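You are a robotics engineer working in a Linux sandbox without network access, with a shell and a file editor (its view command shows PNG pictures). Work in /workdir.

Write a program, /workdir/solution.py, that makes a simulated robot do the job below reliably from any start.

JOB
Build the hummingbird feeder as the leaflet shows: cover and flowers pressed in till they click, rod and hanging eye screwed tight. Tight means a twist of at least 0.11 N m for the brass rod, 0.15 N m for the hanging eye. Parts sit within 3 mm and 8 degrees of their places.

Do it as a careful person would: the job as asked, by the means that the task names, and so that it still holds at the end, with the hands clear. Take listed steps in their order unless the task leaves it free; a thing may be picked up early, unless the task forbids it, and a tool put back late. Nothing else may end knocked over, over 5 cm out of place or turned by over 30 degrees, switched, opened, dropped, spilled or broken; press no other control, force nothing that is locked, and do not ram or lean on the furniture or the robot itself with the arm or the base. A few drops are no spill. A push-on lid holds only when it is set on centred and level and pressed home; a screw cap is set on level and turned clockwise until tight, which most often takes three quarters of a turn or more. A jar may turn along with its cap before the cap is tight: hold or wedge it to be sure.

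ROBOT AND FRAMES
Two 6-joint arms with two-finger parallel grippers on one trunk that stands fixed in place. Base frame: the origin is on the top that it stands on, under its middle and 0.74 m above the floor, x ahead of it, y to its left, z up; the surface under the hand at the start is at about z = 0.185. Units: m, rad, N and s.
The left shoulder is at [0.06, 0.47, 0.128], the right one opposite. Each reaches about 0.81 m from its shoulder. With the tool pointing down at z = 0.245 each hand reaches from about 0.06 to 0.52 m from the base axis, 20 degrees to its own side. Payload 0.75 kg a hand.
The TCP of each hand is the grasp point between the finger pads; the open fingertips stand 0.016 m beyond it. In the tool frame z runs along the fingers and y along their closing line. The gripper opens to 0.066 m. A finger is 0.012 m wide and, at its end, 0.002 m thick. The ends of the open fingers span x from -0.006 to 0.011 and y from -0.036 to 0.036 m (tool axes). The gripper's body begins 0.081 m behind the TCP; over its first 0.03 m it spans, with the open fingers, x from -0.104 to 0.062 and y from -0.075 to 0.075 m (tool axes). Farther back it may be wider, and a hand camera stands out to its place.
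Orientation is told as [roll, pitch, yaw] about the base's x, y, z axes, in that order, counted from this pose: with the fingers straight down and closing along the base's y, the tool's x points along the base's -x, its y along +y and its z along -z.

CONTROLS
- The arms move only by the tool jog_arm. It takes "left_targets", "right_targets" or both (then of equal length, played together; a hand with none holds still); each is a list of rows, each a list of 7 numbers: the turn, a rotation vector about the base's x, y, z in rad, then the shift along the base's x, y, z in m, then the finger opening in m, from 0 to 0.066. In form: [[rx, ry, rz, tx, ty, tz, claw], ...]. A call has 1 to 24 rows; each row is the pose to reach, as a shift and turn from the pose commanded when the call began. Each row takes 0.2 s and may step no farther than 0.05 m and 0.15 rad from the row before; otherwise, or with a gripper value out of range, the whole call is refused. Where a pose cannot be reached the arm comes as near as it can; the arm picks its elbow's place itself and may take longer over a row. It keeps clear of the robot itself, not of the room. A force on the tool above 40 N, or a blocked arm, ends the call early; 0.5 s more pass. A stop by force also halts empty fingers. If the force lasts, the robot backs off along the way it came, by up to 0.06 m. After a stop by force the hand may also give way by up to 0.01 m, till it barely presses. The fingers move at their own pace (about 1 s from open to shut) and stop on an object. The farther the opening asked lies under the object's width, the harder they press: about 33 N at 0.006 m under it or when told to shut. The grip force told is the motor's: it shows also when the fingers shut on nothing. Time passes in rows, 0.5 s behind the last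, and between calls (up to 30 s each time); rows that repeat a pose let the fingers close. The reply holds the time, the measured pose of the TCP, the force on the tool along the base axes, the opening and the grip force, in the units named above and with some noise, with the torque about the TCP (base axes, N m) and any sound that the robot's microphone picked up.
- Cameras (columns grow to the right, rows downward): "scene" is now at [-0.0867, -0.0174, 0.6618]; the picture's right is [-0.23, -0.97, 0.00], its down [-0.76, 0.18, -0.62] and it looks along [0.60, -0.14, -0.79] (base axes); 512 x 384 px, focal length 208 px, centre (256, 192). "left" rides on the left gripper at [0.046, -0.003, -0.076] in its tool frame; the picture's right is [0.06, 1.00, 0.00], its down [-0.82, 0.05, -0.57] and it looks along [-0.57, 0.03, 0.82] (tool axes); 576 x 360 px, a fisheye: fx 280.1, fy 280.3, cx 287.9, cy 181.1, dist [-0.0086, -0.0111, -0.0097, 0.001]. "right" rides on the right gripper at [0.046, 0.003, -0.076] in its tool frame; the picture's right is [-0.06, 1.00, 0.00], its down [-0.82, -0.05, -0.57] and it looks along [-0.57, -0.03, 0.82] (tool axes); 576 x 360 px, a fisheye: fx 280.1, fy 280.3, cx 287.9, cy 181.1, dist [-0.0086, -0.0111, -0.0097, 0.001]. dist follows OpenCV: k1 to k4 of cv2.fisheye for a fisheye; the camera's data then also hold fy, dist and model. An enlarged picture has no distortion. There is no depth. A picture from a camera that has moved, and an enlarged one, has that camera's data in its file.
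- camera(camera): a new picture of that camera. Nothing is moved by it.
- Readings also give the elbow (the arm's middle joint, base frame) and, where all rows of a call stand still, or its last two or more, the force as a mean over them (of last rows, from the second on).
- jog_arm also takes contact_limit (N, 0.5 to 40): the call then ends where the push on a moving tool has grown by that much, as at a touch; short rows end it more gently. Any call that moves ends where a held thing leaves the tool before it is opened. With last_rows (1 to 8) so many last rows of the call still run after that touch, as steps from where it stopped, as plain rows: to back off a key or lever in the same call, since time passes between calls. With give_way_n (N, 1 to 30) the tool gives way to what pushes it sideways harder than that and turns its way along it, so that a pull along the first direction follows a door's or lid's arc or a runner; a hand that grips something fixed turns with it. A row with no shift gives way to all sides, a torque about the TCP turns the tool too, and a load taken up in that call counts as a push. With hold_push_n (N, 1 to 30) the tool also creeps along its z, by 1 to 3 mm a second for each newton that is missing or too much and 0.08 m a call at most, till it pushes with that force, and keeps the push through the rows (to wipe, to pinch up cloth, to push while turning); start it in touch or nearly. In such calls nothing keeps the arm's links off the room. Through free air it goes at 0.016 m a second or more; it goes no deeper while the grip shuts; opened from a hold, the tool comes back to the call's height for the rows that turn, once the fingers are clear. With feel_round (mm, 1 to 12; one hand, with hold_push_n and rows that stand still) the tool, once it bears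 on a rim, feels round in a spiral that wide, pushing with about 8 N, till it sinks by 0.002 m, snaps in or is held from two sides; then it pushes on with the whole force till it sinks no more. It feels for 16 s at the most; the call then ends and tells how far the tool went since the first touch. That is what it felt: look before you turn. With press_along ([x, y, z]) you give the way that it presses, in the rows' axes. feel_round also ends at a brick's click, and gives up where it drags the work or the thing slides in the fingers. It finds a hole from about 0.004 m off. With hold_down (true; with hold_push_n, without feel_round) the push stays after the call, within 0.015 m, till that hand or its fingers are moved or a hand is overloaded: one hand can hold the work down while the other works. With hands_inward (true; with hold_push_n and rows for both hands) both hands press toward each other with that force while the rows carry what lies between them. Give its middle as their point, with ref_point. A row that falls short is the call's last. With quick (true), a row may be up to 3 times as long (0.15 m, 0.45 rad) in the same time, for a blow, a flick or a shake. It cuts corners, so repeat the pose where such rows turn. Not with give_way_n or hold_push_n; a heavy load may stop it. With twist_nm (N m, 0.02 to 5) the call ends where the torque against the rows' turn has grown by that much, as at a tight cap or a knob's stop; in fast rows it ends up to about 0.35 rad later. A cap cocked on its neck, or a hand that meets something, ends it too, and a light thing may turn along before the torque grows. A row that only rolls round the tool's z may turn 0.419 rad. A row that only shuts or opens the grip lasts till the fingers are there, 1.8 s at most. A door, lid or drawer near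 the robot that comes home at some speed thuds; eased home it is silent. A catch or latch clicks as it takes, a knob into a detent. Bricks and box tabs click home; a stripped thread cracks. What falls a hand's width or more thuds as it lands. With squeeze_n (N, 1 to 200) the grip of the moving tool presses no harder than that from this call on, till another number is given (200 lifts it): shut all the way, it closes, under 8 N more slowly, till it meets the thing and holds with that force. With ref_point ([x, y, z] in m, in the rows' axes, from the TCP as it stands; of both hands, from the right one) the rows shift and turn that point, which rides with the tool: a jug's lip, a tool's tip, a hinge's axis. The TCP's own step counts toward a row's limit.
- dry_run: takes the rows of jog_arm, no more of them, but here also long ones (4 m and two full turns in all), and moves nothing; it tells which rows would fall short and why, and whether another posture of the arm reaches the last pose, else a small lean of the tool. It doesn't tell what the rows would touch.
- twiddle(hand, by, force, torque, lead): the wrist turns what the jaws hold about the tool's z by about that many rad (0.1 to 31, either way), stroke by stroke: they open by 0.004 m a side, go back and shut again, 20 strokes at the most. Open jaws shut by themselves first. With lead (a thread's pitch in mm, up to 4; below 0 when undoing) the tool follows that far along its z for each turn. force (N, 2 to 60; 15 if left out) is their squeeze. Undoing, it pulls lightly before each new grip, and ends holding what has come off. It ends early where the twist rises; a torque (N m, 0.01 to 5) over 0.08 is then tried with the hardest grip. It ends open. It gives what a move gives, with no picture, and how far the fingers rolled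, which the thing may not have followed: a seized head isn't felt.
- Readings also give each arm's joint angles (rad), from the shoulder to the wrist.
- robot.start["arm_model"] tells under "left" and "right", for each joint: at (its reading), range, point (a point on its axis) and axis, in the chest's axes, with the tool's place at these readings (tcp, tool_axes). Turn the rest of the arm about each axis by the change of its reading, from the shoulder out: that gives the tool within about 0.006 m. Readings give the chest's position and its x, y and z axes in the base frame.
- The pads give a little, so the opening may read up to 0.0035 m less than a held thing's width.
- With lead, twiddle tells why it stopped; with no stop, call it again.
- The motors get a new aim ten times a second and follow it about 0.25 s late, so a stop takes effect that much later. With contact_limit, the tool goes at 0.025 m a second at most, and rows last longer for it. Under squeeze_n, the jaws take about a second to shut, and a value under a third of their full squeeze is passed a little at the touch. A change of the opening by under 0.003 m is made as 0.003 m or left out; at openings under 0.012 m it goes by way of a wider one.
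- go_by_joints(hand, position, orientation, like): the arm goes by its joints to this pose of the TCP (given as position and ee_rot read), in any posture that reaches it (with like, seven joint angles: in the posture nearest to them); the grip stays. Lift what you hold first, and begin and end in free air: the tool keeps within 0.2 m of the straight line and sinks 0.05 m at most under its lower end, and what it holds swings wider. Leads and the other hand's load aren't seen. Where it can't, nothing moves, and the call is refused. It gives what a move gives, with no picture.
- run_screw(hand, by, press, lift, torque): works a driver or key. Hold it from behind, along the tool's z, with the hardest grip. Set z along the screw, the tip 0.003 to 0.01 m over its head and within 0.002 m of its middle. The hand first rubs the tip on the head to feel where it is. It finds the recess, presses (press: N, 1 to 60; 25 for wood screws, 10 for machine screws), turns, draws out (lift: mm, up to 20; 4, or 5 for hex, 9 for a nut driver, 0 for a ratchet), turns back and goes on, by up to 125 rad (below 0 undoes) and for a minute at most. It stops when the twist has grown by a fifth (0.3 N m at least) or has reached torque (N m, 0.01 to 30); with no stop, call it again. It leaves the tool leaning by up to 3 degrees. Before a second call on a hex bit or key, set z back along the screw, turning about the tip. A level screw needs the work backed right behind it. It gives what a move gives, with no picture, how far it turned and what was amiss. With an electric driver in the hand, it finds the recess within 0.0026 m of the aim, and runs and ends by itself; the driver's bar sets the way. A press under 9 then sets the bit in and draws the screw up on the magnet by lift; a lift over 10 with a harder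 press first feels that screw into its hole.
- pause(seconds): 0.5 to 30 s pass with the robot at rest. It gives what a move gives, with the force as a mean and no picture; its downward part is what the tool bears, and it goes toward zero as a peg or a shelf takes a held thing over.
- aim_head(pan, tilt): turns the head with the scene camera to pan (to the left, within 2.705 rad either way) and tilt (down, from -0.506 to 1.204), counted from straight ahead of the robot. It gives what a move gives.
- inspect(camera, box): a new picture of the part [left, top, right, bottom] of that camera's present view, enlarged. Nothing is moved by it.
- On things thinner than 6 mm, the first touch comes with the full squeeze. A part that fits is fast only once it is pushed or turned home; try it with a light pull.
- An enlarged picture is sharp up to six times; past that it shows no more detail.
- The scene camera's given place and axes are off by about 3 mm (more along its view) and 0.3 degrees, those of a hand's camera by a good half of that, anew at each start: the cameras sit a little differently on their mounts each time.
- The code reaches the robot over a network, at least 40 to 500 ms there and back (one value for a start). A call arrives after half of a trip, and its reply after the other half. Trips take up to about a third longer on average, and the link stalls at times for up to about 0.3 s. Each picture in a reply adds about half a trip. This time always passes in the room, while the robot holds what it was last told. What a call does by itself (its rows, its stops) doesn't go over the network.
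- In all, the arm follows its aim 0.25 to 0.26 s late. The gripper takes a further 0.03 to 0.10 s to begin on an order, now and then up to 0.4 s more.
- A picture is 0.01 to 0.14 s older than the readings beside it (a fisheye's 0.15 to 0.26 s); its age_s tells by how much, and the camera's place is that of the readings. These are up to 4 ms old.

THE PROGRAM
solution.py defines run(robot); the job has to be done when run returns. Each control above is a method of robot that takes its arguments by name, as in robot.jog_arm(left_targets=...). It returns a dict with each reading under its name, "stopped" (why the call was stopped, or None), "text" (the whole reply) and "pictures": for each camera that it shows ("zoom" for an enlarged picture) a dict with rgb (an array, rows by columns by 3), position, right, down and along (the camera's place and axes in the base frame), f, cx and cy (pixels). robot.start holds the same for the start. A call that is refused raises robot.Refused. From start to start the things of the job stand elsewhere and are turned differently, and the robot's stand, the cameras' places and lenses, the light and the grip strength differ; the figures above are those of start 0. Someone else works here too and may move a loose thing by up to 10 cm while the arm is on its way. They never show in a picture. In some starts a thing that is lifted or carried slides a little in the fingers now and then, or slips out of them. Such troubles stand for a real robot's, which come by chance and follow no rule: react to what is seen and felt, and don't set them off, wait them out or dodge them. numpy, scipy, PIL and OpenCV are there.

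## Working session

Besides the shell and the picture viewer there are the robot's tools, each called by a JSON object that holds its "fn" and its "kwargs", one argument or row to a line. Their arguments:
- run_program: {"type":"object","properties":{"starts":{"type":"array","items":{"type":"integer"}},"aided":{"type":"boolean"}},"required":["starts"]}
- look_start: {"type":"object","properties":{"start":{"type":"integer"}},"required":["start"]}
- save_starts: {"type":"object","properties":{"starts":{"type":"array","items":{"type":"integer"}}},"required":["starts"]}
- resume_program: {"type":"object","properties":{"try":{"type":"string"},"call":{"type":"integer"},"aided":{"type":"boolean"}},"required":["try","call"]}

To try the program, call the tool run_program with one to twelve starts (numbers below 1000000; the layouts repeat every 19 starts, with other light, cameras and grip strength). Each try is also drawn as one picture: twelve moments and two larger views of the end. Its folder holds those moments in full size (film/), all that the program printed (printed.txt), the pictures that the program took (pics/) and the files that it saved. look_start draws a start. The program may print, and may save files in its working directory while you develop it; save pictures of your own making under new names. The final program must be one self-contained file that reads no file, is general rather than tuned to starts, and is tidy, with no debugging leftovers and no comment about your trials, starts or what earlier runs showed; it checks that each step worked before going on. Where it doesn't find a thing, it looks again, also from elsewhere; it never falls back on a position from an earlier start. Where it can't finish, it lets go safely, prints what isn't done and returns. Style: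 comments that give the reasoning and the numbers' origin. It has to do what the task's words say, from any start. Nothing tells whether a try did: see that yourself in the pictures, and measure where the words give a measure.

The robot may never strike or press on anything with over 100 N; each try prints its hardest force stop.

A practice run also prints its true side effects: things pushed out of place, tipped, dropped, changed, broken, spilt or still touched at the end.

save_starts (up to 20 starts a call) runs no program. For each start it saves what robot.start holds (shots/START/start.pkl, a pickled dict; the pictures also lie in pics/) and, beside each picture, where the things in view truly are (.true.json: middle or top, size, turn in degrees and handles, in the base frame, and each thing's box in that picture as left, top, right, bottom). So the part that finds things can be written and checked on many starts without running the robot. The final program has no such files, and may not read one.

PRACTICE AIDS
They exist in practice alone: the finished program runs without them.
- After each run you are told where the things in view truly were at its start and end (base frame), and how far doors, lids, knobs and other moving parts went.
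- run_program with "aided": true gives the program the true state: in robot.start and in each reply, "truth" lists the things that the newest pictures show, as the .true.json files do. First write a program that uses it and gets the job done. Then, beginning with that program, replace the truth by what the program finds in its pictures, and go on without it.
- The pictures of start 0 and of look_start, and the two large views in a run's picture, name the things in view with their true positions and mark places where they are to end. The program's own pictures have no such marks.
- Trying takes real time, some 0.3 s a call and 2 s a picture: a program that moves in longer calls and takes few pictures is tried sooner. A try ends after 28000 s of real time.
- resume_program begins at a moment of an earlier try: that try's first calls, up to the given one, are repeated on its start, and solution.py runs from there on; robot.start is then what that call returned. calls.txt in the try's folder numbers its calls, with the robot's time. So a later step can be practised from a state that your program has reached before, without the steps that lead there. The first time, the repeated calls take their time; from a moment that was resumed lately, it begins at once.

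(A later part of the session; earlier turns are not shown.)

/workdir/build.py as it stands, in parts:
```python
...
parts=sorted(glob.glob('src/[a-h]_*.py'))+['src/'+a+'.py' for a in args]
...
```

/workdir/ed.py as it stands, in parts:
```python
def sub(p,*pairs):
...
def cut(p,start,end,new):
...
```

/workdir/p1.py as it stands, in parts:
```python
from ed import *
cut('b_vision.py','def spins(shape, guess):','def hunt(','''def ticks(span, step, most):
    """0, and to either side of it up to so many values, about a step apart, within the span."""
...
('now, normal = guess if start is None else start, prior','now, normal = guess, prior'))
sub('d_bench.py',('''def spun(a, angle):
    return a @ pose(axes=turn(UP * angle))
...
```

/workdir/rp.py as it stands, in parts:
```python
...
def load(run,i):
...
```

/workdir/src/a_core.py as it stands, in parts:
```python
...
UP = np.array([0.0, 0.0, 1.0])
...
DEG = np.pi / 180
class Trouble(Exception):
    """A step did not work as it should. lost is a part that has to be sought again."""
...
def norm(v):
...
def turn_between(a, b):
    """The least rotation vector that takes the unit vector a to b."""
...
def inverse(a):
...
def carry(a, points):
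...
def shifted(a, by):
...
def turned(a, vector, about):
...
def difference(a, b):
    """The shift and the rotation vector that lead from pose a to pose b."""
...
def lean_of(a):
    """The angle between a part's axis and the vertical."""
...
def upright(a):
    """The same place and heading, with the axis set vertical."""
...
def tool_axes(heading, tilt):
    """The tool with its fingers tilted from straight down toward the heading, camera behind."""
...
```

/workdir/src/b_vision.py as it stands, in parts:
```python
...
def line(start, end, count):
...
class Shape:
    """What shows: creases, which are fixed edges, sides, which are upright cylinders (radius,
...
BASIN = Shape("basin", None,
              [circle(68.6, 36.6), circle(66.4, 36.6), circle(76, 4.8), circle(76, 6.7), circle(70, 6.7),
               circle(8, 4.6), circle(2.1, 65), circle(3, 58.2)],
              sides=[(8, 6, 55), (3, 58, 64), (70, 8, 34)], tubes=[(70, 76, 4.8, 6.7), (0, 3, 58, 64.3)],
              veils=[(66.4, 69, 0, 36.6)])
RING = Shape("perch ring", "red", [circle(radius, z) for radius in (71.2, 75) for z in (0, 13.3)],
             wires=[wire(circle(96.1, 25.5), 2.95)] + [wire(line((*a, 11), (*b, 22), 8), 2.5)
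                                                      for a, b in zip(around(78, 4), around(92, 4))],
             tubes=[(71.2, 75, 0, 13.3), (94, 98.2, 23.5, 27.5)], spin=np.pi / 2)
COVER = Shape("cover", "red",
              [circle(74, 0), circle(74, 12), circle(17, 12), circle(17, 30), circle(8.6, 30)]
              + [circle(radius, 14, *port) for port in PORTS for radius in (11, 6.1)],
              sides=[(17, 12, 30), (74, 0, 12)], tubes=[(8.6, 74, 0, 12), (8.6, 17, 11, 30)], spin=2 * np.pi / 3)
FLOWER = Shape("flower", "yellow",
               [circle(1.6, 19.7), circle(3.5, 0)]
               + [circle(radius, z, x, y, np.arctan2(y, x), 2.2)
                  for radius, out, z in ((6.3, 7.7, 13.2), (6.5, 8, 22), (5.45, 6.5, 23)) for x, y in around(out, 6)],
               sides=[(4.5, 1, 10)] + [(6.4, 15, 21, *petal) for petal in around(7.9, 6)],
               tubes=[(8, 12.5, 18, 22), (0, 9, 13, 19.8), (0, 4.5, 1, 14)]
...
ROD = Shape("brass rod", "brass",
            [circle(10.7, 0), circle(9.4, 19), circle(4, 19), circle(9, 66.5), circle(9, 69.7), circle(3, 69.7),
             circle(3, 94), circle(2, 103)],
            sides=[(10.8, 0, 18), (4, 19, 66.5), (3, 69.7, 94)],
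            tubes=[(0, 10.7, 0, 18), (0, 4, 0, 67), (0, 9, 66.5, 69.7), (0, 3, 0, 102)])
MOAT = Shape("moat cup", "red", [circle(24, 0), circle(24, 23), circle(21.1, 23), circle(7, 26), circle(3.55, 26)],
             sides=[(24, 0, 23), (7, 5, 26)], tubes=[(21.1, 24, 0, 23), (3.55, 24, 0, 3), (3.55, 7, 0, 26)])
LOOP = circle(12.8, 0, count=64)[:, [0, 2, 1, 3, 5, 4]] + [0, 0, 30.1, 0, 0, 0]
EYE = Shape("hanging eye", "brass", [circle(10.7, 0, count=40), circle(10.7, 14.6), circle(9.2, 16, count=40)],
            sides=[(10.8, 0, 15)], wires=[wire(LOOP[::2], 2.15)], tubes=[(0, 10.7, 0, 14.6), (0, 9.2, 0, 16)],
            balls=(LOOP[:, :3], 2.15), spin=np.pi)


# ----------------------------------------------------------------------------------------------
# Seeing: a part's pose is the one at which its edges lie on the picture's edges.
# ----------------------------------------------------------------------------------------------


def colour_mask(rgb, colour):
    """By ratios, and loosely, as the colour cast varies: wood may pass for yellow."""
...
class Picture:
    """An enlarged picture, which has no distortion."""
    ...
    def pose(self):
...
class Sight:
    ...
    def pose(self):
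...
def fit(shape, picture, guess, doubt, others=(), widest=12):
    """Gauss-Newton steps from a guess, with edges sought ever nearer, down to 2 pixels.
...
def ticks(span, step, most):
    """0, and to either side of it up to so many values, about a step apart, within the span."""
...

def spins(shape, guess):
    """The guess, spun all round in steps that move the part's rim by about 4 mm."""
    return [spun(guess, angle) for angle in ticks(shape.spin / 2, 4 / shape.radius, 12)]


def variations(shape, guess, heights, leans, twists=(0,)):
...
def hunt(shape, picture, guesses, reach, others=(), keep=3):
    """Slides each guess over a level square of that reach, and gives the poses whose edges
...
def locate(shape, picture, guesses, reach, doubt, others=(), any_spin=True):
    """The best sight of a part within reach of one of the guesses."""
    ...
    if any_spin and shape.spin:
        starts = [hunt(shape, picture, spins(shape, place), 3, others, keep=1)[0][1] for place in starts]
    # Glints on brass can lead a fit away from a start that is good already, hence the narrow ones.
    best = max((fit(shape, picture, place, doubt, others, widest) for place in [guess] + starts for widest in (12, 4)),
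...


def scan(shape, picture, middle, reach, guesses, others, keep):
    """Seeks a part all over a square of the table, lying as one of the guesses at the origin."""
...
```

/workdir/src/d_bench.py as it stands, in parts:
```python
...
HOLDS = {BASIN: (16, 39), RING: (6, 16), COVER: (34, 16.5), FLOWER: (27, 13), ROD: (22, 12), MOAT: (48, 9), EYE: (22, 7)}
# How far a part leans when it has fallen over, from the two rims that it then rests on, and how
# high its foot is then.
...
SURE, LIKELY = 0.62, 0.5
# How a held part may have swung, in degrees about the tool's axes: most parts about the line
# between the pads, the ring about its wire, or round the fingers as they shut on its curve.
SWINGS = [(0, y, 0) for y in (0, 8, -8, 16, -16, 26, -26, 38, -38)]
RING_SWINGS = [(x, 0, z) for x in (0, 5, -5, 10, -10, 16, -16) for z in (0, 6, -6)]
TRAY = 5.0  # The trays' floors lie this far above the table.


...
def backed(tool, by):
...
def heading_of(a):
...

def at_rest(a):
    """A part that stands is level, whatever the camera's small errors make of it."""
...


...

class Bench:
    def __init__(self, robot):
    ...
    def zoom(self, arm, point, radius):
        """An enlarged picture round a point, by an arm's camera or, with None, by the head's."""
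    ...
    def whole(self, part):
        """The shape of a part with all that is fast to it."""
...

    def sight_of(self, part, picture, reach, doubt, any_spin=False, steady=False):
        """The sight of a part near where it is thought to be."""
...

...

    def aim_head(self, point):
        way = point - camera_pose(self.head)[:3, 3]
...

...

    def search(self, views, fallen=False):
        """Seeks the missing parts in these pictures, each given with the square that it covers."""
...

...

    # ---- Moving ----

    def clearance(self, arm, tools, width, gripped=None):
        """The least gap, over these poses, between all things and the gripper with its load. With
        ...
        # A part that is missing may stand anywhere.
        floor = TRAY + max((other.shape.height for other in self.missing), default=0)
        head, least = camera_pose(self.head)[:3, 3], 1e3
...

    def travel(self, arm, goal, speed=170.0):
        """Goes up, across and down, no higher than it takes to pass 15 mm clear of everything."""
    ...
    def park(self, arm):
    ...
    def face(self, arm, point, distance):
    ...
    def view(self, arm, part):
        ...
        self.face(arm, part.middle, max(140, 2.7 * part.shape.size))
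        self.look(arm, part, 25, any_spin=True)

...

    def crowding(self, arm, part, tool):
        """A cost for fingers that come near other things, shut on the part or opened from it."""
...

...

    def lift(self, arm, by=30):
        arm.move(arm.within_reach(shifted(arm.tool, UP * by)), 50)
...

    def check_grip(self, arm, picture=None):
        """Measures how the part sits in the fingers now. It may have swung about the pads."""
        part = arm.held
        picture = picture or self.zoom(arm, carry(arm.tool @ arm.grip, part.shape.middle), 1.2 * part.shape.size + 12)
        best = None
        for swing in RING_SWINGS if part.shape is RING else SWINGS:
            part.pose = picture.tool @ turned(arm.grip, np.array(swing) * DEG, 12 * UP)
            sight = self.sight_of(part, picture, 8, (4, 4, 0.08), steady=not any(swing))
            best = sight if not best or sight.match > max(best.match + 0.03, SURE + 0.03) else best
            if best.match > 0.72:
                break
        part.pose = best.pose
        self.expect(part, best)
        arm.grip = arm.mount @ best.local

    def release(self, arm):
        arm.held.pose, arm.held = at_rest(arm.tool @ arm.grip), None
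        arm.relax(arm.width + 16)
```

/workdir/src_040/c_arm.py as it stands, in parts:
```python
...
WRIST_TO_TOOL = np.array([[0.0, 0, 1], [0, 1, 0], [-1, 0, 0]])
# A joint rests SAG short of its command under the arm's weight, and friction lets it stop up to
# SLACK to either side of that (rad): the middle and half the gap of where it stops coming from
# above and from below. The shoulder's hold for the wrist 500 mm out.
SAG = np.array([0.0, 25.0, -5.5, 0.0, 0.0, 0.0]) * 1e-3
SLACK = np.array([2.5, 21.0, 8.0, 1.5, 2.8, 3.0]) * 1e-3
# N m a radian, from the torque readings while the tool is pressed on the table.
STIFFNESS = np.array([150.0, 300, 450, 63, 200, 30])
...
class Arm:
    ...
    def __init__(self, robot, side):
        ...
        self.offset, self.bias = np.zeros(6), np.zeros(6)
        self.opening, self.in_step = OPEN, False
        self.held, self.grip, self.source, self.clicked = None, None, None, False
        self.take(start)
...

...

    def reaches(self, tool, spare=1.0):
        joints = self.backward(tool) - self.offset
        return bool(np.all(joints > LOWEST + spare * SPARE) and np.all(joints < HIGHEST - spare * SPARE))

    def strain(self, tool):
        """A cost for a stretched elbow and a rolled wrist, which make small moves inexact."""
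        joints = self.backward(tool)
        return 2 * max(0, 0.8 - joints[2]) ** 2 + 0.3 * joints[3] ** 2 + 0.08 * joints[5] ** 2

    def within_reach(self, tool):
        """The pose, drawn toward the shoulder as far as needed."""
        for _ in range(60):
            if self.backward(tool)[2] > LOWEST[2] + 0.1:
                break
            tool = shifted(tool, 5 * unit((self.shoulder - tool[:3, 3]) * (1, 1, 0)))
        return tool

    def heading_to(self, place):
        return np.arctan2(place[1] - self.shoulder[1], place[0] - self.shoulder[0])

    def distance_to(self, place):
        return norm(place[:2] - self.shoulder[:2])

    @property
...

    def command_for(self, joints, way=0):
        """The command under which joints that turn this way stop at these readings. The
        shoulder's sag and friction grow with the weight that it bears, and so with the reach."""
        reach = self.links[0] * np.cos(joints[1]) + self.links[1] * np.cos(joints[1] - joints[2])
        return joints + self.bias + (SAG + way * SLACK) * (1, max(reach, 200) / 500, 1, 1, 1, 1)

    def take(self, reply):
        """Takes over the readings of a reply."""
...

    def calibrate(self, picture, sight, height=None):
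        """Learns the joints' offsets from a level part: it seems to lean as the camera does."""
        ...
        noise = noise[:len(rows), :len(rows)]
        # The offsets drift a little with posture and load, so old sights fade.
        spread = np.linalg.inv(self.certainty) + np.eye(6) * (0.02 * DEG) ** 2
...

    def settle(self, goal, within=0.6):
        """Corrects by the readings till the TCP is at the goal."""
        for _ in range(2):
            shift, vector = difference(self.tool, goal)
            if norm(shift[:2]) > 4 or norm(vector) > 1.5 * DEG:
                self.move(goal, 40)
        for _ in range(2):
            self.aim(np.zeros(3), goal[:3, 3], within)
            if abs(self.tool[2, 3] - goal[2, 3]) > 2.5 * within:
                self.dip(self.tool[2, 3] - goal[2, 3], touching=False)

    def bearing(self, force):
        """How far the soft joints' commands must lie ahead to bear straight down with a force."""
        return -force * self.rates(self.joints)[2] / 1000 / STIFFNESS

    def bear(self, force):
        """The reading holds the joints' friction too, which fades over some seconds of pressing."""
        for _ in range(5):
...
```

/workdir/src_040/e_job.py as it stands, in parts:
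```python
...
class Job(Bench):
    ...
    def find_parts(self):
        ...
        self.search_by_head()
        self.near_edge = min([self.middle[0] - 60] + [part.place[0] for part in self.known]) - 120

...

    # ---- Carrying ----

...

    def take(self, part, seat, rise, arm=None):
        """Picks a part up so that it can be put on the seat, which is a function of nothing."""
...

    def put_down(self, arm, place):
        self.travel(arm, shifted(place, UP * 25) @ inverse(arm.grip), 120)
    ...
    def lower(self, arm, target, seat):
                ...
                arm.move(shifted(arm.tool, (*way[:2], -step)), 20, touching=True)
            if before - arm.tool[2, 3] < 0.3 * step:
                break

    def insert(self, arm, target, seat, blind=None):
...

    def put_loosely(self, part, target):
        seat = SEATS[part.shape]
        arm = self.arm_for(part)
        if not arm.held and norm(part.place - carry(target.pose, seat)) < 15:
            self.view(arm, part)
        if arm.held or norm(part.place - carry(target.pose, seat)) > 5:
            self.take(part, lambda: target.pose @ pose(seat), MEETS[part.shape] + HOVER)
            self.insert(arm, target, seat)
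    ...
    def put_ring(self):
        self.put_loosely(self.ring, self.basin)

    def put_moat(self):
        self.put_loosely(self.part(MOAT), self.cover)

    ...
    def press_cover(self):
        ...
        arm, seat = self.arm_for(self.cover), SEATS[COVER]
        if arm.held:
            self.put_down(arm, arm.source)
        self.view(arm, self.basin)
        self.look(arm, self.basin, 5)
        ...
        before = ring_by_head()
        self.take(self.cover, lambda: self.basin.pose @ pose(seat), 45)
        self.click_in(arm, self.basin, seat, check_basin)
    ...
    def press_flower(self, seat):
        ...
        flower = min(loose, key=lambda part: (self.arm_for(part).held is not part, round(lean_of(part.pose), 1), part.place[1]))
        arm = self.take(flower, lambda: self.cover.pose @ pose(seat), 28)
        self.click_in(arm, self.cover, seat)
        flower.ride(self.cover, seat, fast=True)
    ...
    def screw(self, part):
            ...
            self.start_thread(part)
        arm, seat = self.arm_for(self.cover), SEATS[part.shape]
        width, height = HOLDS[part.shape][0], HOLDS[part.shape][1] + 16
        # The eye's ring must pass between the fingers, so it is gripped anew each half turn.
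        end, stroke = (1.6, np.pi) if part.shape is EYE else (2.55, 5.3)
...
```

```bash
cd /workdir; cat > p2.py <<'E'
from ed import *
# ---- vision
sub('b_vision.py',('''            balls=(LOOP[:, :3], 2.15), spin=np.pi)
''','''            balls=(LOOP[:, :3], 2.15), spin=np.pi)
# The leaflet stands on a board that leans back toward the robot, on a plate with two ribs.
BOARD = np.vstack([line((-58, -208, 263), (-58, 208, 263), 40)]
                  + [line((-58, y, 263), (97, y, 3), 25) for y in (-208, 208)])
LEAFLET = Shape("leaflet", None,
                [BOARD[:40], line((-99, -207, 3), (-99, 207, 3), 40)]
                + [line((-99, y, 3), (60, y, 3), 25) for y in (-207, 207)]
                + [line((-87, y, 5), (-30, y, 200), 25) for y in (-125, 125)])
'''),
('''def spins(shape, guess):
    """The guess, spun all round in steps that move the part's rim by about 4 mm."""
    return [spun(guess, angle) for angle in ticks(shape.spin / 2, 4 / shape.radius, 12)]
''','''def spins(shape, guess, step=4):
    """The guess, spun all round in steps that move the part's rim by about so many mm."""
    return [spun(guess, angle) for angle in ticks(shape.spin / 2, step / shape.radius, 12)]
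'''),
('''        starts = [hunt(shape, picture, spins(shape, place), 3, others, keep=1)[0][1] for place in starts]
''','''        starts = [best for place in starts for _, best in hunt(shape, picture, spins(shape, place), 3, others, 1)]
'''))
# ---- arm
cut('c_arm.py','# A joint rests SAG','# N m a radian','''# A joint rests SAG short of its command under the arm's weight, and friction lets it stop up to
# SLACK to either side of that (rad): the middle and half the gap of where it stops coming from
# above and from below. The shoulder's grow with the wrist's reach, by the second row for each metre.
SAG = np.array([[0.0, -3, -5.5, 0, 0, 0], [0, 57, 0, 0, 0, 0]]) * 1e-3
SLACK = np.array([[2.5, 6, 7, 1.5, 2.8, 3], [0, 29, 0, 0, 0, 0]]) * 1e-3
''')
cut('c_arm.py','    def command_for(','    def take(','''    def command_for(self, joints, way=0):
        """The command under which joints that turn this way stop at these readings."""
        reach = self.links[0] * np.cos(joints[1]) + self.links[1] * np.cos(joints[1] - joints[2])
        return joints + self.bias + (1, max(reach, 200) / 1000) @ (SAG + way * SLACK)

''')
cut('c_arm.py','    def reaches(','    def within_reach(','''    def reaches(self, tool, spare=1.0):
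        joints = self.backward(tool)
        return (np.all(joints - self.offset > LOWEST + spare * SPARE)
                and np.all(joints - self.offset < HIGHEST - spare * SPARE) and self.elbow_room(joints) > 15 * spare)

    def elbow_room(self, joints):
        """The gap between the leaflet's board and the links, taken as rows of balls. The upper arm
        runs 0.2 rad above the line to the elbow and then hooks down to it."""
        upper, lower = joints[1], joints[1] - joints[2]
        above, to_elbow, onward = (np.array([np.cos(joints[0]) * np.cos(a), np.sin(joints[0]) * np.cos(a), np.sin(a)])
                                   for a in (upper + 0.2, upper, lower))
        lengths = np.linspace(0, 300, 11)
        balls = self.shoulder + np.vstack([np.outer(lengths, above), self.links[0] * to_elbow + np.outer(lengths, onward)])
        radii = np.r_[[35] * 11, 65, [45] * 10]
        return (np.linalg.norm(balls[:, None] - self.board, axis=2) - radii[:, None]).min(initial=1e3)

    def strain(self, tool):
        """A cost for a rolled wrist and a stretched elbow, which make small moves inexact. With the
        elbow bent by under 0.65 rad, friction alone can read as the 40 N that stop a move."""
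        joints = self.backward(tool)
        return 4 * max(0, 0.9 - joints[2]) ** 2 + 0.3 * joints[3] ** 2 + 0.08 * joints[5] ** 2

''')
sub('c_arm.py',('''        self.opening, self.in_step = OPEN, False
''','''        self.opening, self.in_step, self.board = OPEN, False, np.zeros((0, 3))
'''))
cut('c_arm.py','    def calibrate(','        # The offsets drift','''    def calibrate(self, sight):
        """Learns the joints' offsets from a level part: it seems to lean as the camera does. One
        that leans far more than they can account for really does."""
        rows = self.rates(sight.picture.joints + self.offset)[3:5]
        errors = turn_between(sight.pose[:3, 2], UP)[:2]
        noise = 9 * sight.spread[3:5, 3:5] + np.eye(2) * (0.2 * DEG) ** 2
''')
cut('c_arm.py','    def settle(','    def bearing(','''    def settle(self, goal, within=0.6):
        """Corrects by the readings till the TCP is at the goal. A dip lands 2 mm off by chance."""
        for _ in range(2):
            shift, vector = difference(self.tool, goal)
            if norm(shift[:2]) > 4 or norm(vector) > 1.5 * DEG:
                self.move(goal, 40)
        for _ in range(5):
            self.aim(np.zeros(3), goal[:3, 3], within)
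            if abs(self.tool[2, 3] - goal[2, 3]) < 1.6:
                break
            self.dip(0.8 * (self.tool[2, 3] - goal[2, 3]), touching=False)

    def wiggle(self):
        """Shakes the fingers 2.5 mm to and fro, each way twice, and goes on pressing as before."""
        self.send([self.command + 0.012 * way * np.eye(6)[joint] for joint in (3, 4) for way in (1, 0, -1, 0) * 2], 1)

''')
# ---- bench
cut('d_bench.py','# How far a part leans when','# How a held part may','''# How far a small part leans when it has fallen over, from the rims that it then rests on.
FALLEN = {FLOWER: (53, 90, 180), ROD: (91.5,), EYE: (90,), MOAT: (90, 180)}
# Parts match by 0.7 to 0.95, and the best of a whole table's other things by about 0.6. A fit that
# is some mm off gets to 0.55, but to only 0.35 for the cover with its flowers, whose creases are faint.
GOOD, SURE, LIKELY, LIKELY_GROUP = 0.75, 0.65, 0.57, 0.45
''')
sub('d_bench.py',('''RING_SWINGS = [(x, 0, z) for x in (0, 5, -5, 10, -10, 16, -16) for z in (0, 6, -6)]
''','''RING_SWINGS = [(x, 0, z) for x in (0, 5, -5, 10, -10, 16, -16) for z in (0, 6, -6)]
SLIDES = 0, 4, 8, 13, -4  # And how far it may have slid down, or been pushed up.
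'''))
cut('d_bench.py','def at_rest(','class Bench','''def at_rest(shape, place):
    """A part that stands is level, whatever the camera's small errors make of it. A wide one shows
    its lean well enough to tell that it rests on a tray's rim."""
    return upright(place) if lean_of(place) < (2 if shape.radius > 50 else 12) * DEG else place


def lowest(shape, place):
    return carry(place, shape.points)[:, 2].min()


def holds(shape):
    """Ways to hold a part: a cost, and the tool's pose in the part's frame."""
    for tilt, degrees in itertools.product(np.arange(0, 181 if shape in FALLEN else 61, 7.5) * DEG, range(0, 360, 15)):
        # The pads touch 4 mm from their ends, which is 12 mm beyond the TCP. A tilted finger
        # has a corner lower than that, so it grips higher.
        height, a = HOLDS[shape][1] + 4 + 4 * np.sin(tilt) * np.clip(2 * np.cos(tilt), -1, 1), degrees * DEG
        if shape is RING and degrees % 90 == 45 and tilt < 0.3:
            for side in (1, -1):
                pads = pose((96.1 * np.cos(a), 96.1 * np.sin(a), height), tool_axes(a + side * np.pi / 2, tilt))
                yield tilt, backed(pads, 12)
        # The eye's ring must lie along the fingers, unless these come from the side and pass under it.
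        elif shape is not RING and not (shape is EYE and degrees % 180 and tilt < 0.9):
            # Between its petals a flower has two of them on each finger, and can't rock.
            yield tilt + 0.5 * (shape is FLOWER and degrees % 60 != 0), backed(pose((0, 0, height), tool_axes(a, tilt)), 12)


def laid(shape, heading, lean, spot):
    """A part on a floor with its middle over the spot, leaning so many degrees toward the heading.
    The eye's ring then lies level."""
    axes = Rotation.from_euler("ZYZ", [heading, lean * DEG, np.pi / 2 * (shape is EYE)]).as_matrix()
    return pose(spot - axes @ shape.middle * (1, 1, 0) - UP * lowest(shape, pose(axes=axes)), axes)


def resting(shape, floor, fallen):
    """How a part may lie over the origin. A wide one doesn't fall over, but may land on something."""
    standing = pose((0, 0, floor))
    if shape not in FALLEN:
        return variations(shape, standing, (0, 12, 24, 36), ticks(0.3, 0.11, 2)) if fallen else [standing]
    guesses = [standing] + [laid(shape, heading, lean, UP * floor) for lean in FALLEN[shape] if fallen
                            for heading in ticks(np.pi, 8 / shape.size * np.sin(lean * DEG / 2 + 1e-9) ** 2, 20)[:1 if lean == 180 else None]]
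    return [varied for guess in guesses for varied in spins(shape, guess, 7)] if shape is EYE else guesses


''')
cut('d_bench.py','    def sight_of(','    def aim_head(','''    def others(self, part):
        return [(other.shape, other.pose) for other in self.known if other is not part
                and not (other.base is part and other.fast) and norm(other.place - part.place) < 200]

    def sight_of(self, part, picture, reach, doubt, any_spin=False, guesses=None):
        """The sight of a part near where it is thought to be."""
        return locate(self.whole(part), picture, guesses or [part.pose], reach, doubt, self.others(part), any_spin)

    def expect(self, part, sight):
        if sight.match < (LIKELY if sight.shape is part.shape else LIKELY_GROUP):
            raise Trouble(f"the {part.shape.name} isn't where it should be", part)
        return sight

    def measure(self, part, *where, **how):
        return self.expect(part, self.sight_of(part, *where, **how))

    def look(self, arm, part, reach, any_spin=False):
        """Measures a part that is at rest, with a hand's camera."""
        picture = self.zoom(arm, part.middle, 1.1 * part.shape.size + reach)
        sight = self.sight_of(part, picture, reach, picture.doubt(part.pose, reach), any_spin)
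        if sight.match < SURE:
            # It may have landed on something, or lie aslant.
            sight = max(sight, self.sight_of(part, picture, 25, (25, 20, 0.2), True), key=lambda s: s.match)
        self.expect(part, sight)
        if part.shape.radius > 50 and sight.match > GOOD:
            arm.calibrate(sight)
        part.pose = at_rest(part.shape, sight.pose)
        return sight

''')
cut('d_bench.py','    def search(self','    # ---- Moving','''    def find_leaflet(self):
        """It stands just behind the parts. Where it is out of the head's view, it is out of the elbows' way."""
        self.near_edge = min([self.middle[0] - 60] + [part.place[0] for part in self.known]) - 120
        guesses = [spun(pose((self.near_edge - 115, 0, 0)), angle) for angle in ticks(0.13, 0.03, 3)]
        sight = locate(LEAFLET, Picture(self.head, None, []), guesses, 160, (100, 0.1, 0.001))
        if sight.match > LIKELY_GROUP:
            for arm in self.arms:
                arm.board = carry(sight.pose, BOARD[:, :3])

    def search(self, views, fallen=False):
        """Seeks the missing parts in these pictures, each given with the square that it covers."""
        for part in sorted(self.missing, key=lambda part: -part.shape.size):
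            alike = [other for other in self.missing if other.shape is part.shape]
            if alike[:1] != [part]:
                continue
            shape, others, sights = self.whole(part), [(other.shape, other.pose) for other in self.known], []
            floor = part.place[2] if any(other.base is part for other in self.parts) else TRAY
            for picture, middle, reach in views:
                squares = [(middle, reach, floor)]
                if fallen and part.shape in FALLEN:
                    squares += [(place[:3, 3], 80, place[2, 3] + 12) for other, place in others if other is COVER]
                for middle, reach, height in squares:
                    sights += scan(shape, picture, middle, reach, resting(part.shape, height, fallen), others, len(alike) + 2)
            for sight in sorted(sights, key=lambda s: -s.match * s.shown ** 0.2):
                middle = carry(sight.pose, shape.middle)
                if (alike and sight.match > SURE and sight.shown > 0.5
                        and all(norm(other.middle - middle) > 22 for other in self.known
                                if max(other.shape.radius, shape.radius) < 50)):
                    alike[-1].pose = at_rest(part.shape, sight.pose)
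                    self.missing.remove(alike.pop())

    def search_by_head(self):
        if self.missing:
            spots = [self.middle + (0, y, 0) for y in (-270, 0, 270)]
            views = [(self.zoom(None, spot, 210), spot, 250) for spot in spots]
            self.search(views)

    def search_by_hands(self):
        """Small parts, and fallen ones, show better from near by. The fingers leave a strip of about
        200 mm in view, so the hands sweep the table in strips, from where the part was lost on."""
        strips = [self.middle + (0, y, 0) for y in (220, 380, 540, 70, -70, -220, -380, -540)]
        while self.missing and strips:
            lost = self.missing[0].place
            strip = strips.pop(int(np.argmin([abs(strip[1] - lost[1]) for strip in strips])) if lost[2] > -500 else 0)
            arm = min(self.arms, key=lambda arm: (bool(arm.held), arm.distance_to(strip)))
            self.park(self.other(arm))
            try:
                self.face(arm, strip + (20, 0, 0), 320)
            except Trouble:
                continue
            views = [(self.zoom(arm, spot, 135), spot, 80) for spot in (strip + (90, 0, 0), strip - (90, 0, 0))]
            self.search(views)
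            self.search(views, fallen=True)
        if self.missing:
            raise Trouble("can't find the " + ", ".join(part.shape.name for part in self.missing))

''')
sub('d_bench.py',('''    def clearance(self, arm, tools, width, gripped=None):''','''    def clearance(self, arm, tools, width, gripped=None, floor=TRAY):'''),
('''        floor = TRAY + max(''','''        floor += max('''),
('''        self.look(arm, part, 25, any_spin=True)''','''        return self.look(arm, part, 25, any_spin=True)'''))
cut('d_bench.py','    def crowding(','    def lift(','''    def crowding(self, arm, part, place, hold):
        """A cost for fingers that come near other things, shut on the part or opened from it."""
        tools, width = [place @ hold, shifted(place @ hold, UP * 20)], HOLDS[part.shape][0]
        gap = min(self.clearance(arm, tools, min(opening, OPEN), part, min(TRAY, lowest(part.shape, place)))
                  for opening in (width, width + 16))
        # A plan keeps 1 mm more, as the part is never gripped just as planned.
        return 0.1 * max(0, 6 - gap) if gap > (0.5 if arm.held else 1.5) else np.inf

    def placing(self, arm, part, seat, hold, rise):
        """The best spin of a seat for this hold, and its cost. It must be reached from above too."""
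        options, best, spare = [], (np.inf, None), 0.7 if arm.held else 1.0
        for angle in np.arange(0, 360, 10) * DEG:
            tool = spun(seat, angle) @ hold
            if tool[2, 2] < 0 and arm.reaches(tool, spare) and arm.reaches(shifted(tool, UP * rise), spare / 2):
                # With one of the cover's ports toward the arm, the boss hides neither of the others.
                ports = 1 + np.cos(3 * (heading_of(spun(seat, angle)) - arm.heading_to(seat[:3, 3])))
                options.append((arm.strain(tool) + 0.5 * ports * (part.shape is COVER), angle))
        for cost, angle in sorted(options):
            if cost < best[0]:
                best = min(best, (cost + self.crowding(arm, part, spun(seat, angle), hold), angle), key=lambda b: b[0])
        return best

    def plan_hold(self, arm, part, seat, rise):
        """The easiest hold with which the part can be both taken and put on its seat, or None.
        The fingers come down from above, so they had best close on a level line."""
        options = [(cost + arm.strain(tool) + 2 * abs(tool[2, 1]), hold) for cost, hold in holds(part.shape)
                   if (tool := part.pose @ hold)[2, 2] < -0.4 and abs(tool[2, 1]) < 0.4 and arm.reaches(tool)]
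        best = np.inf, None
        for cost, hold in sorted(options, key=lambda option: option[0]):
            if cost < best[0]:
                cost += self.crowding(arm, part, part.pose, hold)
            if cost < best[0]:
                best = min(best, (cost + self.placing(arm, part, seat, hold, rise)[0], hold), key=lambda b: b[0])
        return best[1]

    def grasp(self, arm, part, hold):
        width = HOLDS[part.shape][0]
        self.travel(arm, shifted(part.pose @ hold, UP * 30))
        self.look(arm, part, 8)
        arm.opening = min(width + 16, OPEN)
        arm.move(shifted(part.pose @ hold, UP * 24), 30)
        arm.move(shifted(part.pose @ hold, UP), 40)
        arm.settle(part.pose @ hold)
        arm.grip, arm.source = inverse(arm.tool) @ part.pose, part.pose
        arm.shut()
        if abs(arm.width - width) > 4.5 or arm.width < 2.5:
            raise Trouble(f"the fingers didn't shut on the {part.shape.name}", part)
        arm.held = part
        arm.move(arm.within_reach(shifted(arm.tool, UP * 30)), 50)
        self.check_grip(arm)

''')
cut('d_bench.py','    def lift(',None,'''    def check_grip(self, arm, picture=None):
        """Measures how the part sits in the fingers now. It may have swung about the pads, or slid."""
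        part = arm.held
        picture = picture or self.zoom(arm, carry(arm.tool @ arm.grip, part.shape.middle), 1.2 * part.shape.size + 12)
        part.pose = picture.tool @ arm.grip
        # Where few edges show, a free fit wanders. Only a clearly better one proves a move.
        best = fit(self.whole(part), picture, part.pose, (0.003, 0.003, 1e-4), self.others(part))
        moved = [shifted(picture.tool @ turned(arm.grip, np.array(swing) * DEG, 12 * UP), -UP * slide)
                 for swing in (RING_SWINGS if part.shape is RING else SWINGS) for slide in SLIDES]
        for guesses, reach, doubt in ((moved[:1], 4, (4, 4, 0.04)), (moved, 8, (4, 3, 0.03))):
            sight = self.sight_of(part, picture, reach, doubt, guesses=guesses)
            best = sight if sight.match > best.match + 0.05 else best
            if best.match > GOOD:
                break
        part.pose = self.expect(part, best).pose
        arm.grip = arm.mount @ best.local

    def release(self, arm):
        arm.held.pose, arm.held = at_rest(arm.held.shape, arm.tool @ arm.grip), None
        arm.relax(arm.width + 16)
''')
# ---- job
cut('e_job.py','        self.near_edge = min(','    # ---- Carrying','''        self.find_leaflet()

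    def calibrate(self):
        for part in (self.ring, self.cover):
            arm = self.arm_for(part)
            if min(self.view(arm, part).match, self.look(arm, part, 5).match) < GOOD and self.attempt < 2:
                raise Trouble(f"the {part.shape.name} doesn't show clearly")
        self.search_by_hands()
        # Both arms work on the basin. Between ring and cover the table is free and in good reach.
        # The trays leave 40 mm to spare there; half of that goes to the arm with more to do.
        x, y, _ = (self.ring.place + self.cover.place) / 2
        y = np.clip(y + 20 * np.sign(self.cover.place[1] - y), self.basin.place[1] - 25, self.basin.place[1] + 25)
        self.rooms[BASIN] = np.array([x - 25, y, 0])

    def draw_basin_near(self):
        arm, spot = self.arm_for(self.basin), self.rooms[BASIN]
        farthest, best = (max(arm.distance_to(place) for arm in self.arms) for place in (self.basin.place, spot))
        if arm.held is self.basin or lean_of(self.basin.pose) > 2 * DEG or farthest > max(best + 25, 550):
            self.set_aside(arm, self.basin, pose(spot))

    def move_feeder(self, toward, reach):
        """Takes the feeder to where the ring or the cover lay, if it stands beyond this reach of
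        the arm there. From the other tray it is handed over by way of the middle."""
        arm = min(self.arms, key=lambda arm: arm.distance_to(self.rooms[toward]))
        if arm.distance_to(self.cover.place) > arm.distance_to(self.rooms[BASIN]) + 60:
            self.set_aside(self.other(arm), self.cover, pose(self.rooms[BASIN] + SEATS[COVER]))
        if (arm.held is self.cover or lean_of(self.cover.pose) > 2 * DEG
                or arm.distance_to(self.cover.place) > max(reach, arm.distance_to(self.rooms[toward]) + 40)):
            self.set_aside(arm, self.cover, pose(self.rooms[toward] + SEATS[COVER]))
        return arm

''')
cut('e_job.py','    def take(self, part','    def put_down(','''    def take(self, arm, part, seat, rise):
        """Picks a part up so that it can be put on the seat."""
        for _ in range(4):
            if arm.held is part:
                return
            self.view(arm, part)
            self.rooms.setdefault(part.shape, part.place)
            hold = self.plan_hold(arm, part, seat, rise)
            if hold is None:
                self.turn_up(arm, part)
            else:
                self.grasp(arm, part, hold)
        raise Trouble(f"the {part.shape.name} won't lie so that it can be taken")

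    def turn_up(self, arm, part):
        """A part that has fallen too far over to go to its seat in one hold is first laid down less
        far over, or with its top toward the arm, on a free spot."""
        shape, now = part.shape, lean_of(part.pose) / DEG
        spots = [np.r_[part.middle[:2], lowest(shape, part.pose)]] + [self.rooms[wide] for wide in (RING, COVER, BASIN)]
        for lean, aside, spot in itertools.product(FALLEN.get(shape, ()), (0, 0.5, -0.5, 1), spots):
            place = laid(shape, arm.heading_to(spot) + np.pi * (1 + aside), lean, spot)
            if (lean < now + (-20 if aside else 20) and lean < 180
                    and all(norm((other.middle - spot)[:2]) > other.shape.radius + shape.size
                            for other in self.known if other is not part)
                    and (hold := self.plan_hold(arm, part, place, 30)) is not None):
                self.grasp(arm, part, hold)
                return self.set_aside(arm, part, place)
        raise Trouble(f"the {arm.side} hand has no way to hold the {shape.name}")

    def set_aside(self, arm, part, place):
        self.take(arm, part, place, 30)
        self.put_down(arm, spun(place, self.placing(arm, part, place, inverse(arm.grip), 30)[1] or 0))
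        self.look(arm, part, 8, any_spin=True)

''')
sub('e_job.py',('''            if before - arm.tool[2, 3] < 0.3 * step:
                break
''','''            if before - arm.tool[2, 3] < 0.3 * step and way[2] < -5:
                arm.wiggle()
            if before - arm.tool[2, 3] < 0.3 * step:
                break
'''),
('''            self.take(part, lambda: target.pose @ pose(seat), MEETS[part.shape] + HOVER)''','''            self.take(arm, part, target.pose @ pose(seat), MEETS[part.shape] + HOVER)'''),
('''    def put_loosely(self, part, target):
        seat = SEATS[part.shape]
        arm = self.arm_for(part)
''','''    def put_loosely(self, arm, part, target):
        seat = SEATS[part.shape]
'''),
('self.put_loosely(self.ring, self.basin)','self.put_loosely(self.arm_for(self.ring), self.ring, self.basin)'),
('self.put_loosely(self.part(MOAT), self.cover)','self.put_loosely(self.arm_for(self.cover), self.part(MOAT), self.cover)'),
('''        self.take(self.cover, lambda: self.basin.pose @ pose(seat), 45)''','''        self.take(arm, self.cover, self.basin.pose @ pose(seat), 45)'''),
('''        if arm.held:
            self.put_down(arm, arm.source)
''','''        if arm.held or norm((self.cover.place - self.basin.place)[:2]) < 180:
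            self.set_aside(arm, self.cover, pose(self.rooms[COVER]))
'''),
('''        arm = self.take(flower, lambda: self.cover.pose @ pose(seat), 28)
''','''        arm = self.arm_for(flower)
        self.take(arm, flower, self.cover.pose @ pose(seat), 28)
'''),
('''        seat = SEATS[part.shape]
        arm = self.take(part, lambda: self.cover.pose @ pose(seat), 28, self.arm_for(self.cover))
''','''        arm, seat = self.arm_for(self.cover), SEATS[part.shape]
        self.take(arm, part, self.cover.pose @ pose(seat), 28)
'''))
E
python3 p2.py && python3 build.py && grep -n "lambda" src/e_job.py | cut -c1-150
```

```text
built
36:                ("bring the feeder near the flowers", lambda: self.move_feeder(COVER, 600)),
37:                *(("press in a flower", lambda seat=seat: self.press_flower(seat)) for seat in FLOWER_SEATS),
39:                ("bring the feeder near the rod", lambda: self.move_feeder(RING, 0)),
40:                ("set the rod on", lambda: self.start_thread(rod)), ("screw the rod tight", lambda: self.screw(rod)),
42:                ("set the eye on", lambda: self.start_thread(eye)), ("screw the eye tight", lambda: self.screw(eye))]
92:        arm = min(self.arms, key=lambda arm: arm.distance_to(self.rooms[toward]))
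103:        return min(self.arms, key=lambda arm: (arm.held is not part, arm.distance_to(part.place)))
284:        flower = min(loose, key=lambda part: (self.arm_for(part).held is not part, round(lean_of(part.pose), 1), part.place[1]))
```

```bash
cd /workdir; cat > mv.py <<'E'
"""mv.py runs: jumps of things that no hand is near"""
import pickle,glob,sys,numpy as np
for f in sorted(sum([glob.glob(f'runs/{a}*/log.pkl') for a in sys.argv[1:]],[])):
    last={};hands={};when={}
    try: L=pickle.load(open(f,'rb'))
    except Exception: continue
    for e in L:
        if not isinstance(e,tuple) or len(e)!=4 or e[1]=='sight': continue
        r=e[3];old=dict(hands)
        for s in('left','right'):
            if s+'_position' in r: hands[s]=np.array(r[s+'_position'])*1000
        for t in r.get('truth',[]):
            c=np.array(t['centre'])*1000;k=t['name']
            if k=='flower port':
                F=last.setdefault('F',[])
                if not any(np.linalg.norm(c-o)<8 for o in F):
                    if len(F)>=3 and min(np.linalg.norm(c-h) for h in [*hands.values(),*old.values()])>110: print(f.split('/')[1],e[0],k,c)
                    F.append(c)
                continue
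            if k in last and np.linalg.norm(c-last[k])>8 and min(np.linalg.norm(c-h) for h in hands.values())>115 and (c[2]<60 and abs(c[2]-last[k][2])<4):
                print(f.split('/')[1],'call',when[k],'->',e[0],'t',r.get('t'),k,last[k],'->',c,'yaw',t['yaw'],'hands',[h.round() for h in old.values()],[h.round() for h in hands.values()])
            last[k]=c;when[k]=e[0]
E
python3 mv.py 0[1-4] | cut -c1-260 | grep -v "040_start3" | head -20
```

```text
031_start19 435 flower port [ 441. -368.   51.]
031_start19 435 flower port [ 359. -354.   53.]
031_start19 449 flower port [ 431. -369.   51.]
031_start19 449 flower port [ 349. -355.   54.]
031_start19 453 flower port [ 400. -292.   49.]
033_start19 call 516 -> 517 t 810.1 nectar basin [ 416. -334.   38.] -> [ 415. -325.   38.] yaw -116.0 hands [array([318., 448., 273.]), array([ 413., -330.,  173.])] [array([318., 448., 273.]), array([ 414., -331.,  174.])]
033_start19 call 516 -> 517 t 810.1 perch ring [ 416. -335.   26.] -> [ 415. -326.   26.] yaw 87.0 hands [array([318., 448., 273.]), array([ 413., -330.,  173.])] [array([318., 448., 273.]), array([ 414., -331.,  174.])]
033_start19 call 516 -> 517 t 810.1 feeder cover [ 416. -334.   48.] -> [ 415. -325.   48.] yaw 41.0 hands [array([318., 448., 273.]), array([ 413., -330.,  173.])] [array([318., 448., 273.]), array([ 414., -331.,  174.])]
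033_start19 517 flower port [ 368. -334.   49.]
036_start1 436 flower port [ 468. -216.   62.]
036_start1 436 flower port [ 415. -152.   63.]
036_start1 436 flower port [ 386. -230.   64.]
036_start1 440 flower port [ 470. -210.   71.]
036_start1 440 flower port [ 409. -153.   72.]
036_start1 440 flower port [ 390. -234.   71.]
037_start1 442 flower port [ 471. -216.   62.]
037_start1 442 flower port [ 418. -151.   62.]
037_start1 442 flower port [ 389. -229.   60.]
038_start1 call 63 -> 64 t 120.8 perch ring [ 393. -214.   20.] -> [ 420. -201.   20.] yaw 101.0 hands [array([332., 456., 263.]), array([ 358., -291.,  180.])] [array([332., 456., 263.]), array([ 414., -312.,   70.])]
038_start1 422 flower port [ 384. -219.   52.]
```

```bash
cd /workdir && ls && wc -l src/*.py && cat src/a_core.py
```

```text
bench.py
build.py
cp.py
d1.py
d2.py
d3.py
d4.py
d5.py
dev.py
e1.py
e2.py
e3.py
e4.py
e5.py
e6.py
ed.py
ev.py
f1.py
f2.py
f3.py
f4.py
fit0.py
g1.py
g2.py
g3.py
h1.py
h2.py
h3.py
h4.py
i1.py
i2.py
i3.py
i4.py
i5.py
i6.py
kin0.py
lg.py
lib0.py
mv.py
p1.py
p2.py
pics
rp.py
runs
sh.py
shots
solution.py
src
src_040
start0
tmp
tq.py
    96 src/a_core.py
   394 src/b_vision.py
   282 src/c_arm.py
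   392 src/d_bench.py
   102 src/debug.py
   431 src/e_job.py
    33 src/full.py
    33 src/t1.py
    41 src/t2.py
    17 src/t3.py
    29 src/t4.py
    21 src/t5.py
    24 src/t6.py
    21 src/t7.py
    16 src/t8.py
    13 src/t_noise.py
    21 src/t_servo.py
    17 src/t_survey.py
  1983 total
import itertools

import cv2
import numpy as np
from scipy.spatial import ConvexHull
from scipy.spatial.transform import Rotation

# ----------------------------------------------------------------------------------------------
# Poses: 4 x 4 matrices in the base frame. Lengths are millimetres; only the calls use metres.
# ----------------------------------------------------------------------------------------------

UP = np.array([0.0, 0.0, 1.0])
FINGERS_DOWN = np.diag([-1.0, 1.0, -1.0])
DEG = np.pi / 180


class Trouble(Exception):
    """A step did not work as it should. lost is a part that has to be sought again."""

    def __init__(self, text, lost=None):
        super().__init__(text)
        self.lost = lost


def norm(v):
    return float(np.linalg.norm(v))


def unit(v):
    return v / (np.linalg.norm(v, axis=-1, keepdims=True) + 1e-12)


def turn(vector):
    return Rotation.from_rotvec(vector).as_matrix()


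def turn_between(a, b):
    """The least rotation vector that takes the unit vector a to b."""
    return unit(np.cross(a, b)) * np.arccos(np.clip(a @ b, -1, 1))


def pose(place=(0, 0, 0), axes=np.eye(3)):
    result = np.eye(4)
    result[:3, :3], result[:3, 3] = axes, place
    return result


def inverse(a):
    return pose(-a[:3, :3].T @ a[:3, 3], a[:3, :3].T)


def carry(a, points):
    return np.asarray(points, float) @ a[:3, :3].T + a[:3, 3]


def shifted(a, by):
    return pose(a[:3, 3] + by, a[:3, :3])


def turned(a, vector, about):
    return pose(about + turn(vector) @ (a[:3, 3] - about), turn(vector) @ a[:3, :3])


def spun(a, angle):
    return a @ pose(axes=turn(UP * angle))


def difference(a, b):
    """The shift and the rotation vector that lead from pose a to pose b."""
    return b[:3, 3] - a[:3, 3], Rotation.from_matrix(b[:3, :3] @ a[:3, :3].T).as_rotvec()


def between(a, b, share):
    shift, vector = difference(a, b)
    return pose(a[:3, 3] + share * shift, turn(share * vector) @ a[:3, :3])


def lean_of(a):
    """The angle between a part's axis and the vertical."""
    return float(np.arccos(np.clip(a[2, 2], -1, 1)))


def upright(a):
    """The same place and heading, with the axis set vertical."""
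    return turned(a, turn_between(a[:3, 2], UP), a[:3, 3])


def tool_axes(heading, tilt):
    """The tool with its fingers tilted from straight down toward the heading, camera behind."""
    return Rotation.from_euler("ZY", [heading, -tilt]).as_matrix() @ FINGERS_DOWN


def camera_pose(data):
    return pose(1000 * np.asarray(data["position"], float),
                Rotation.from_matrix(np.array([data["right"], data["down"], data["along"]]).T).as_matrix())
```

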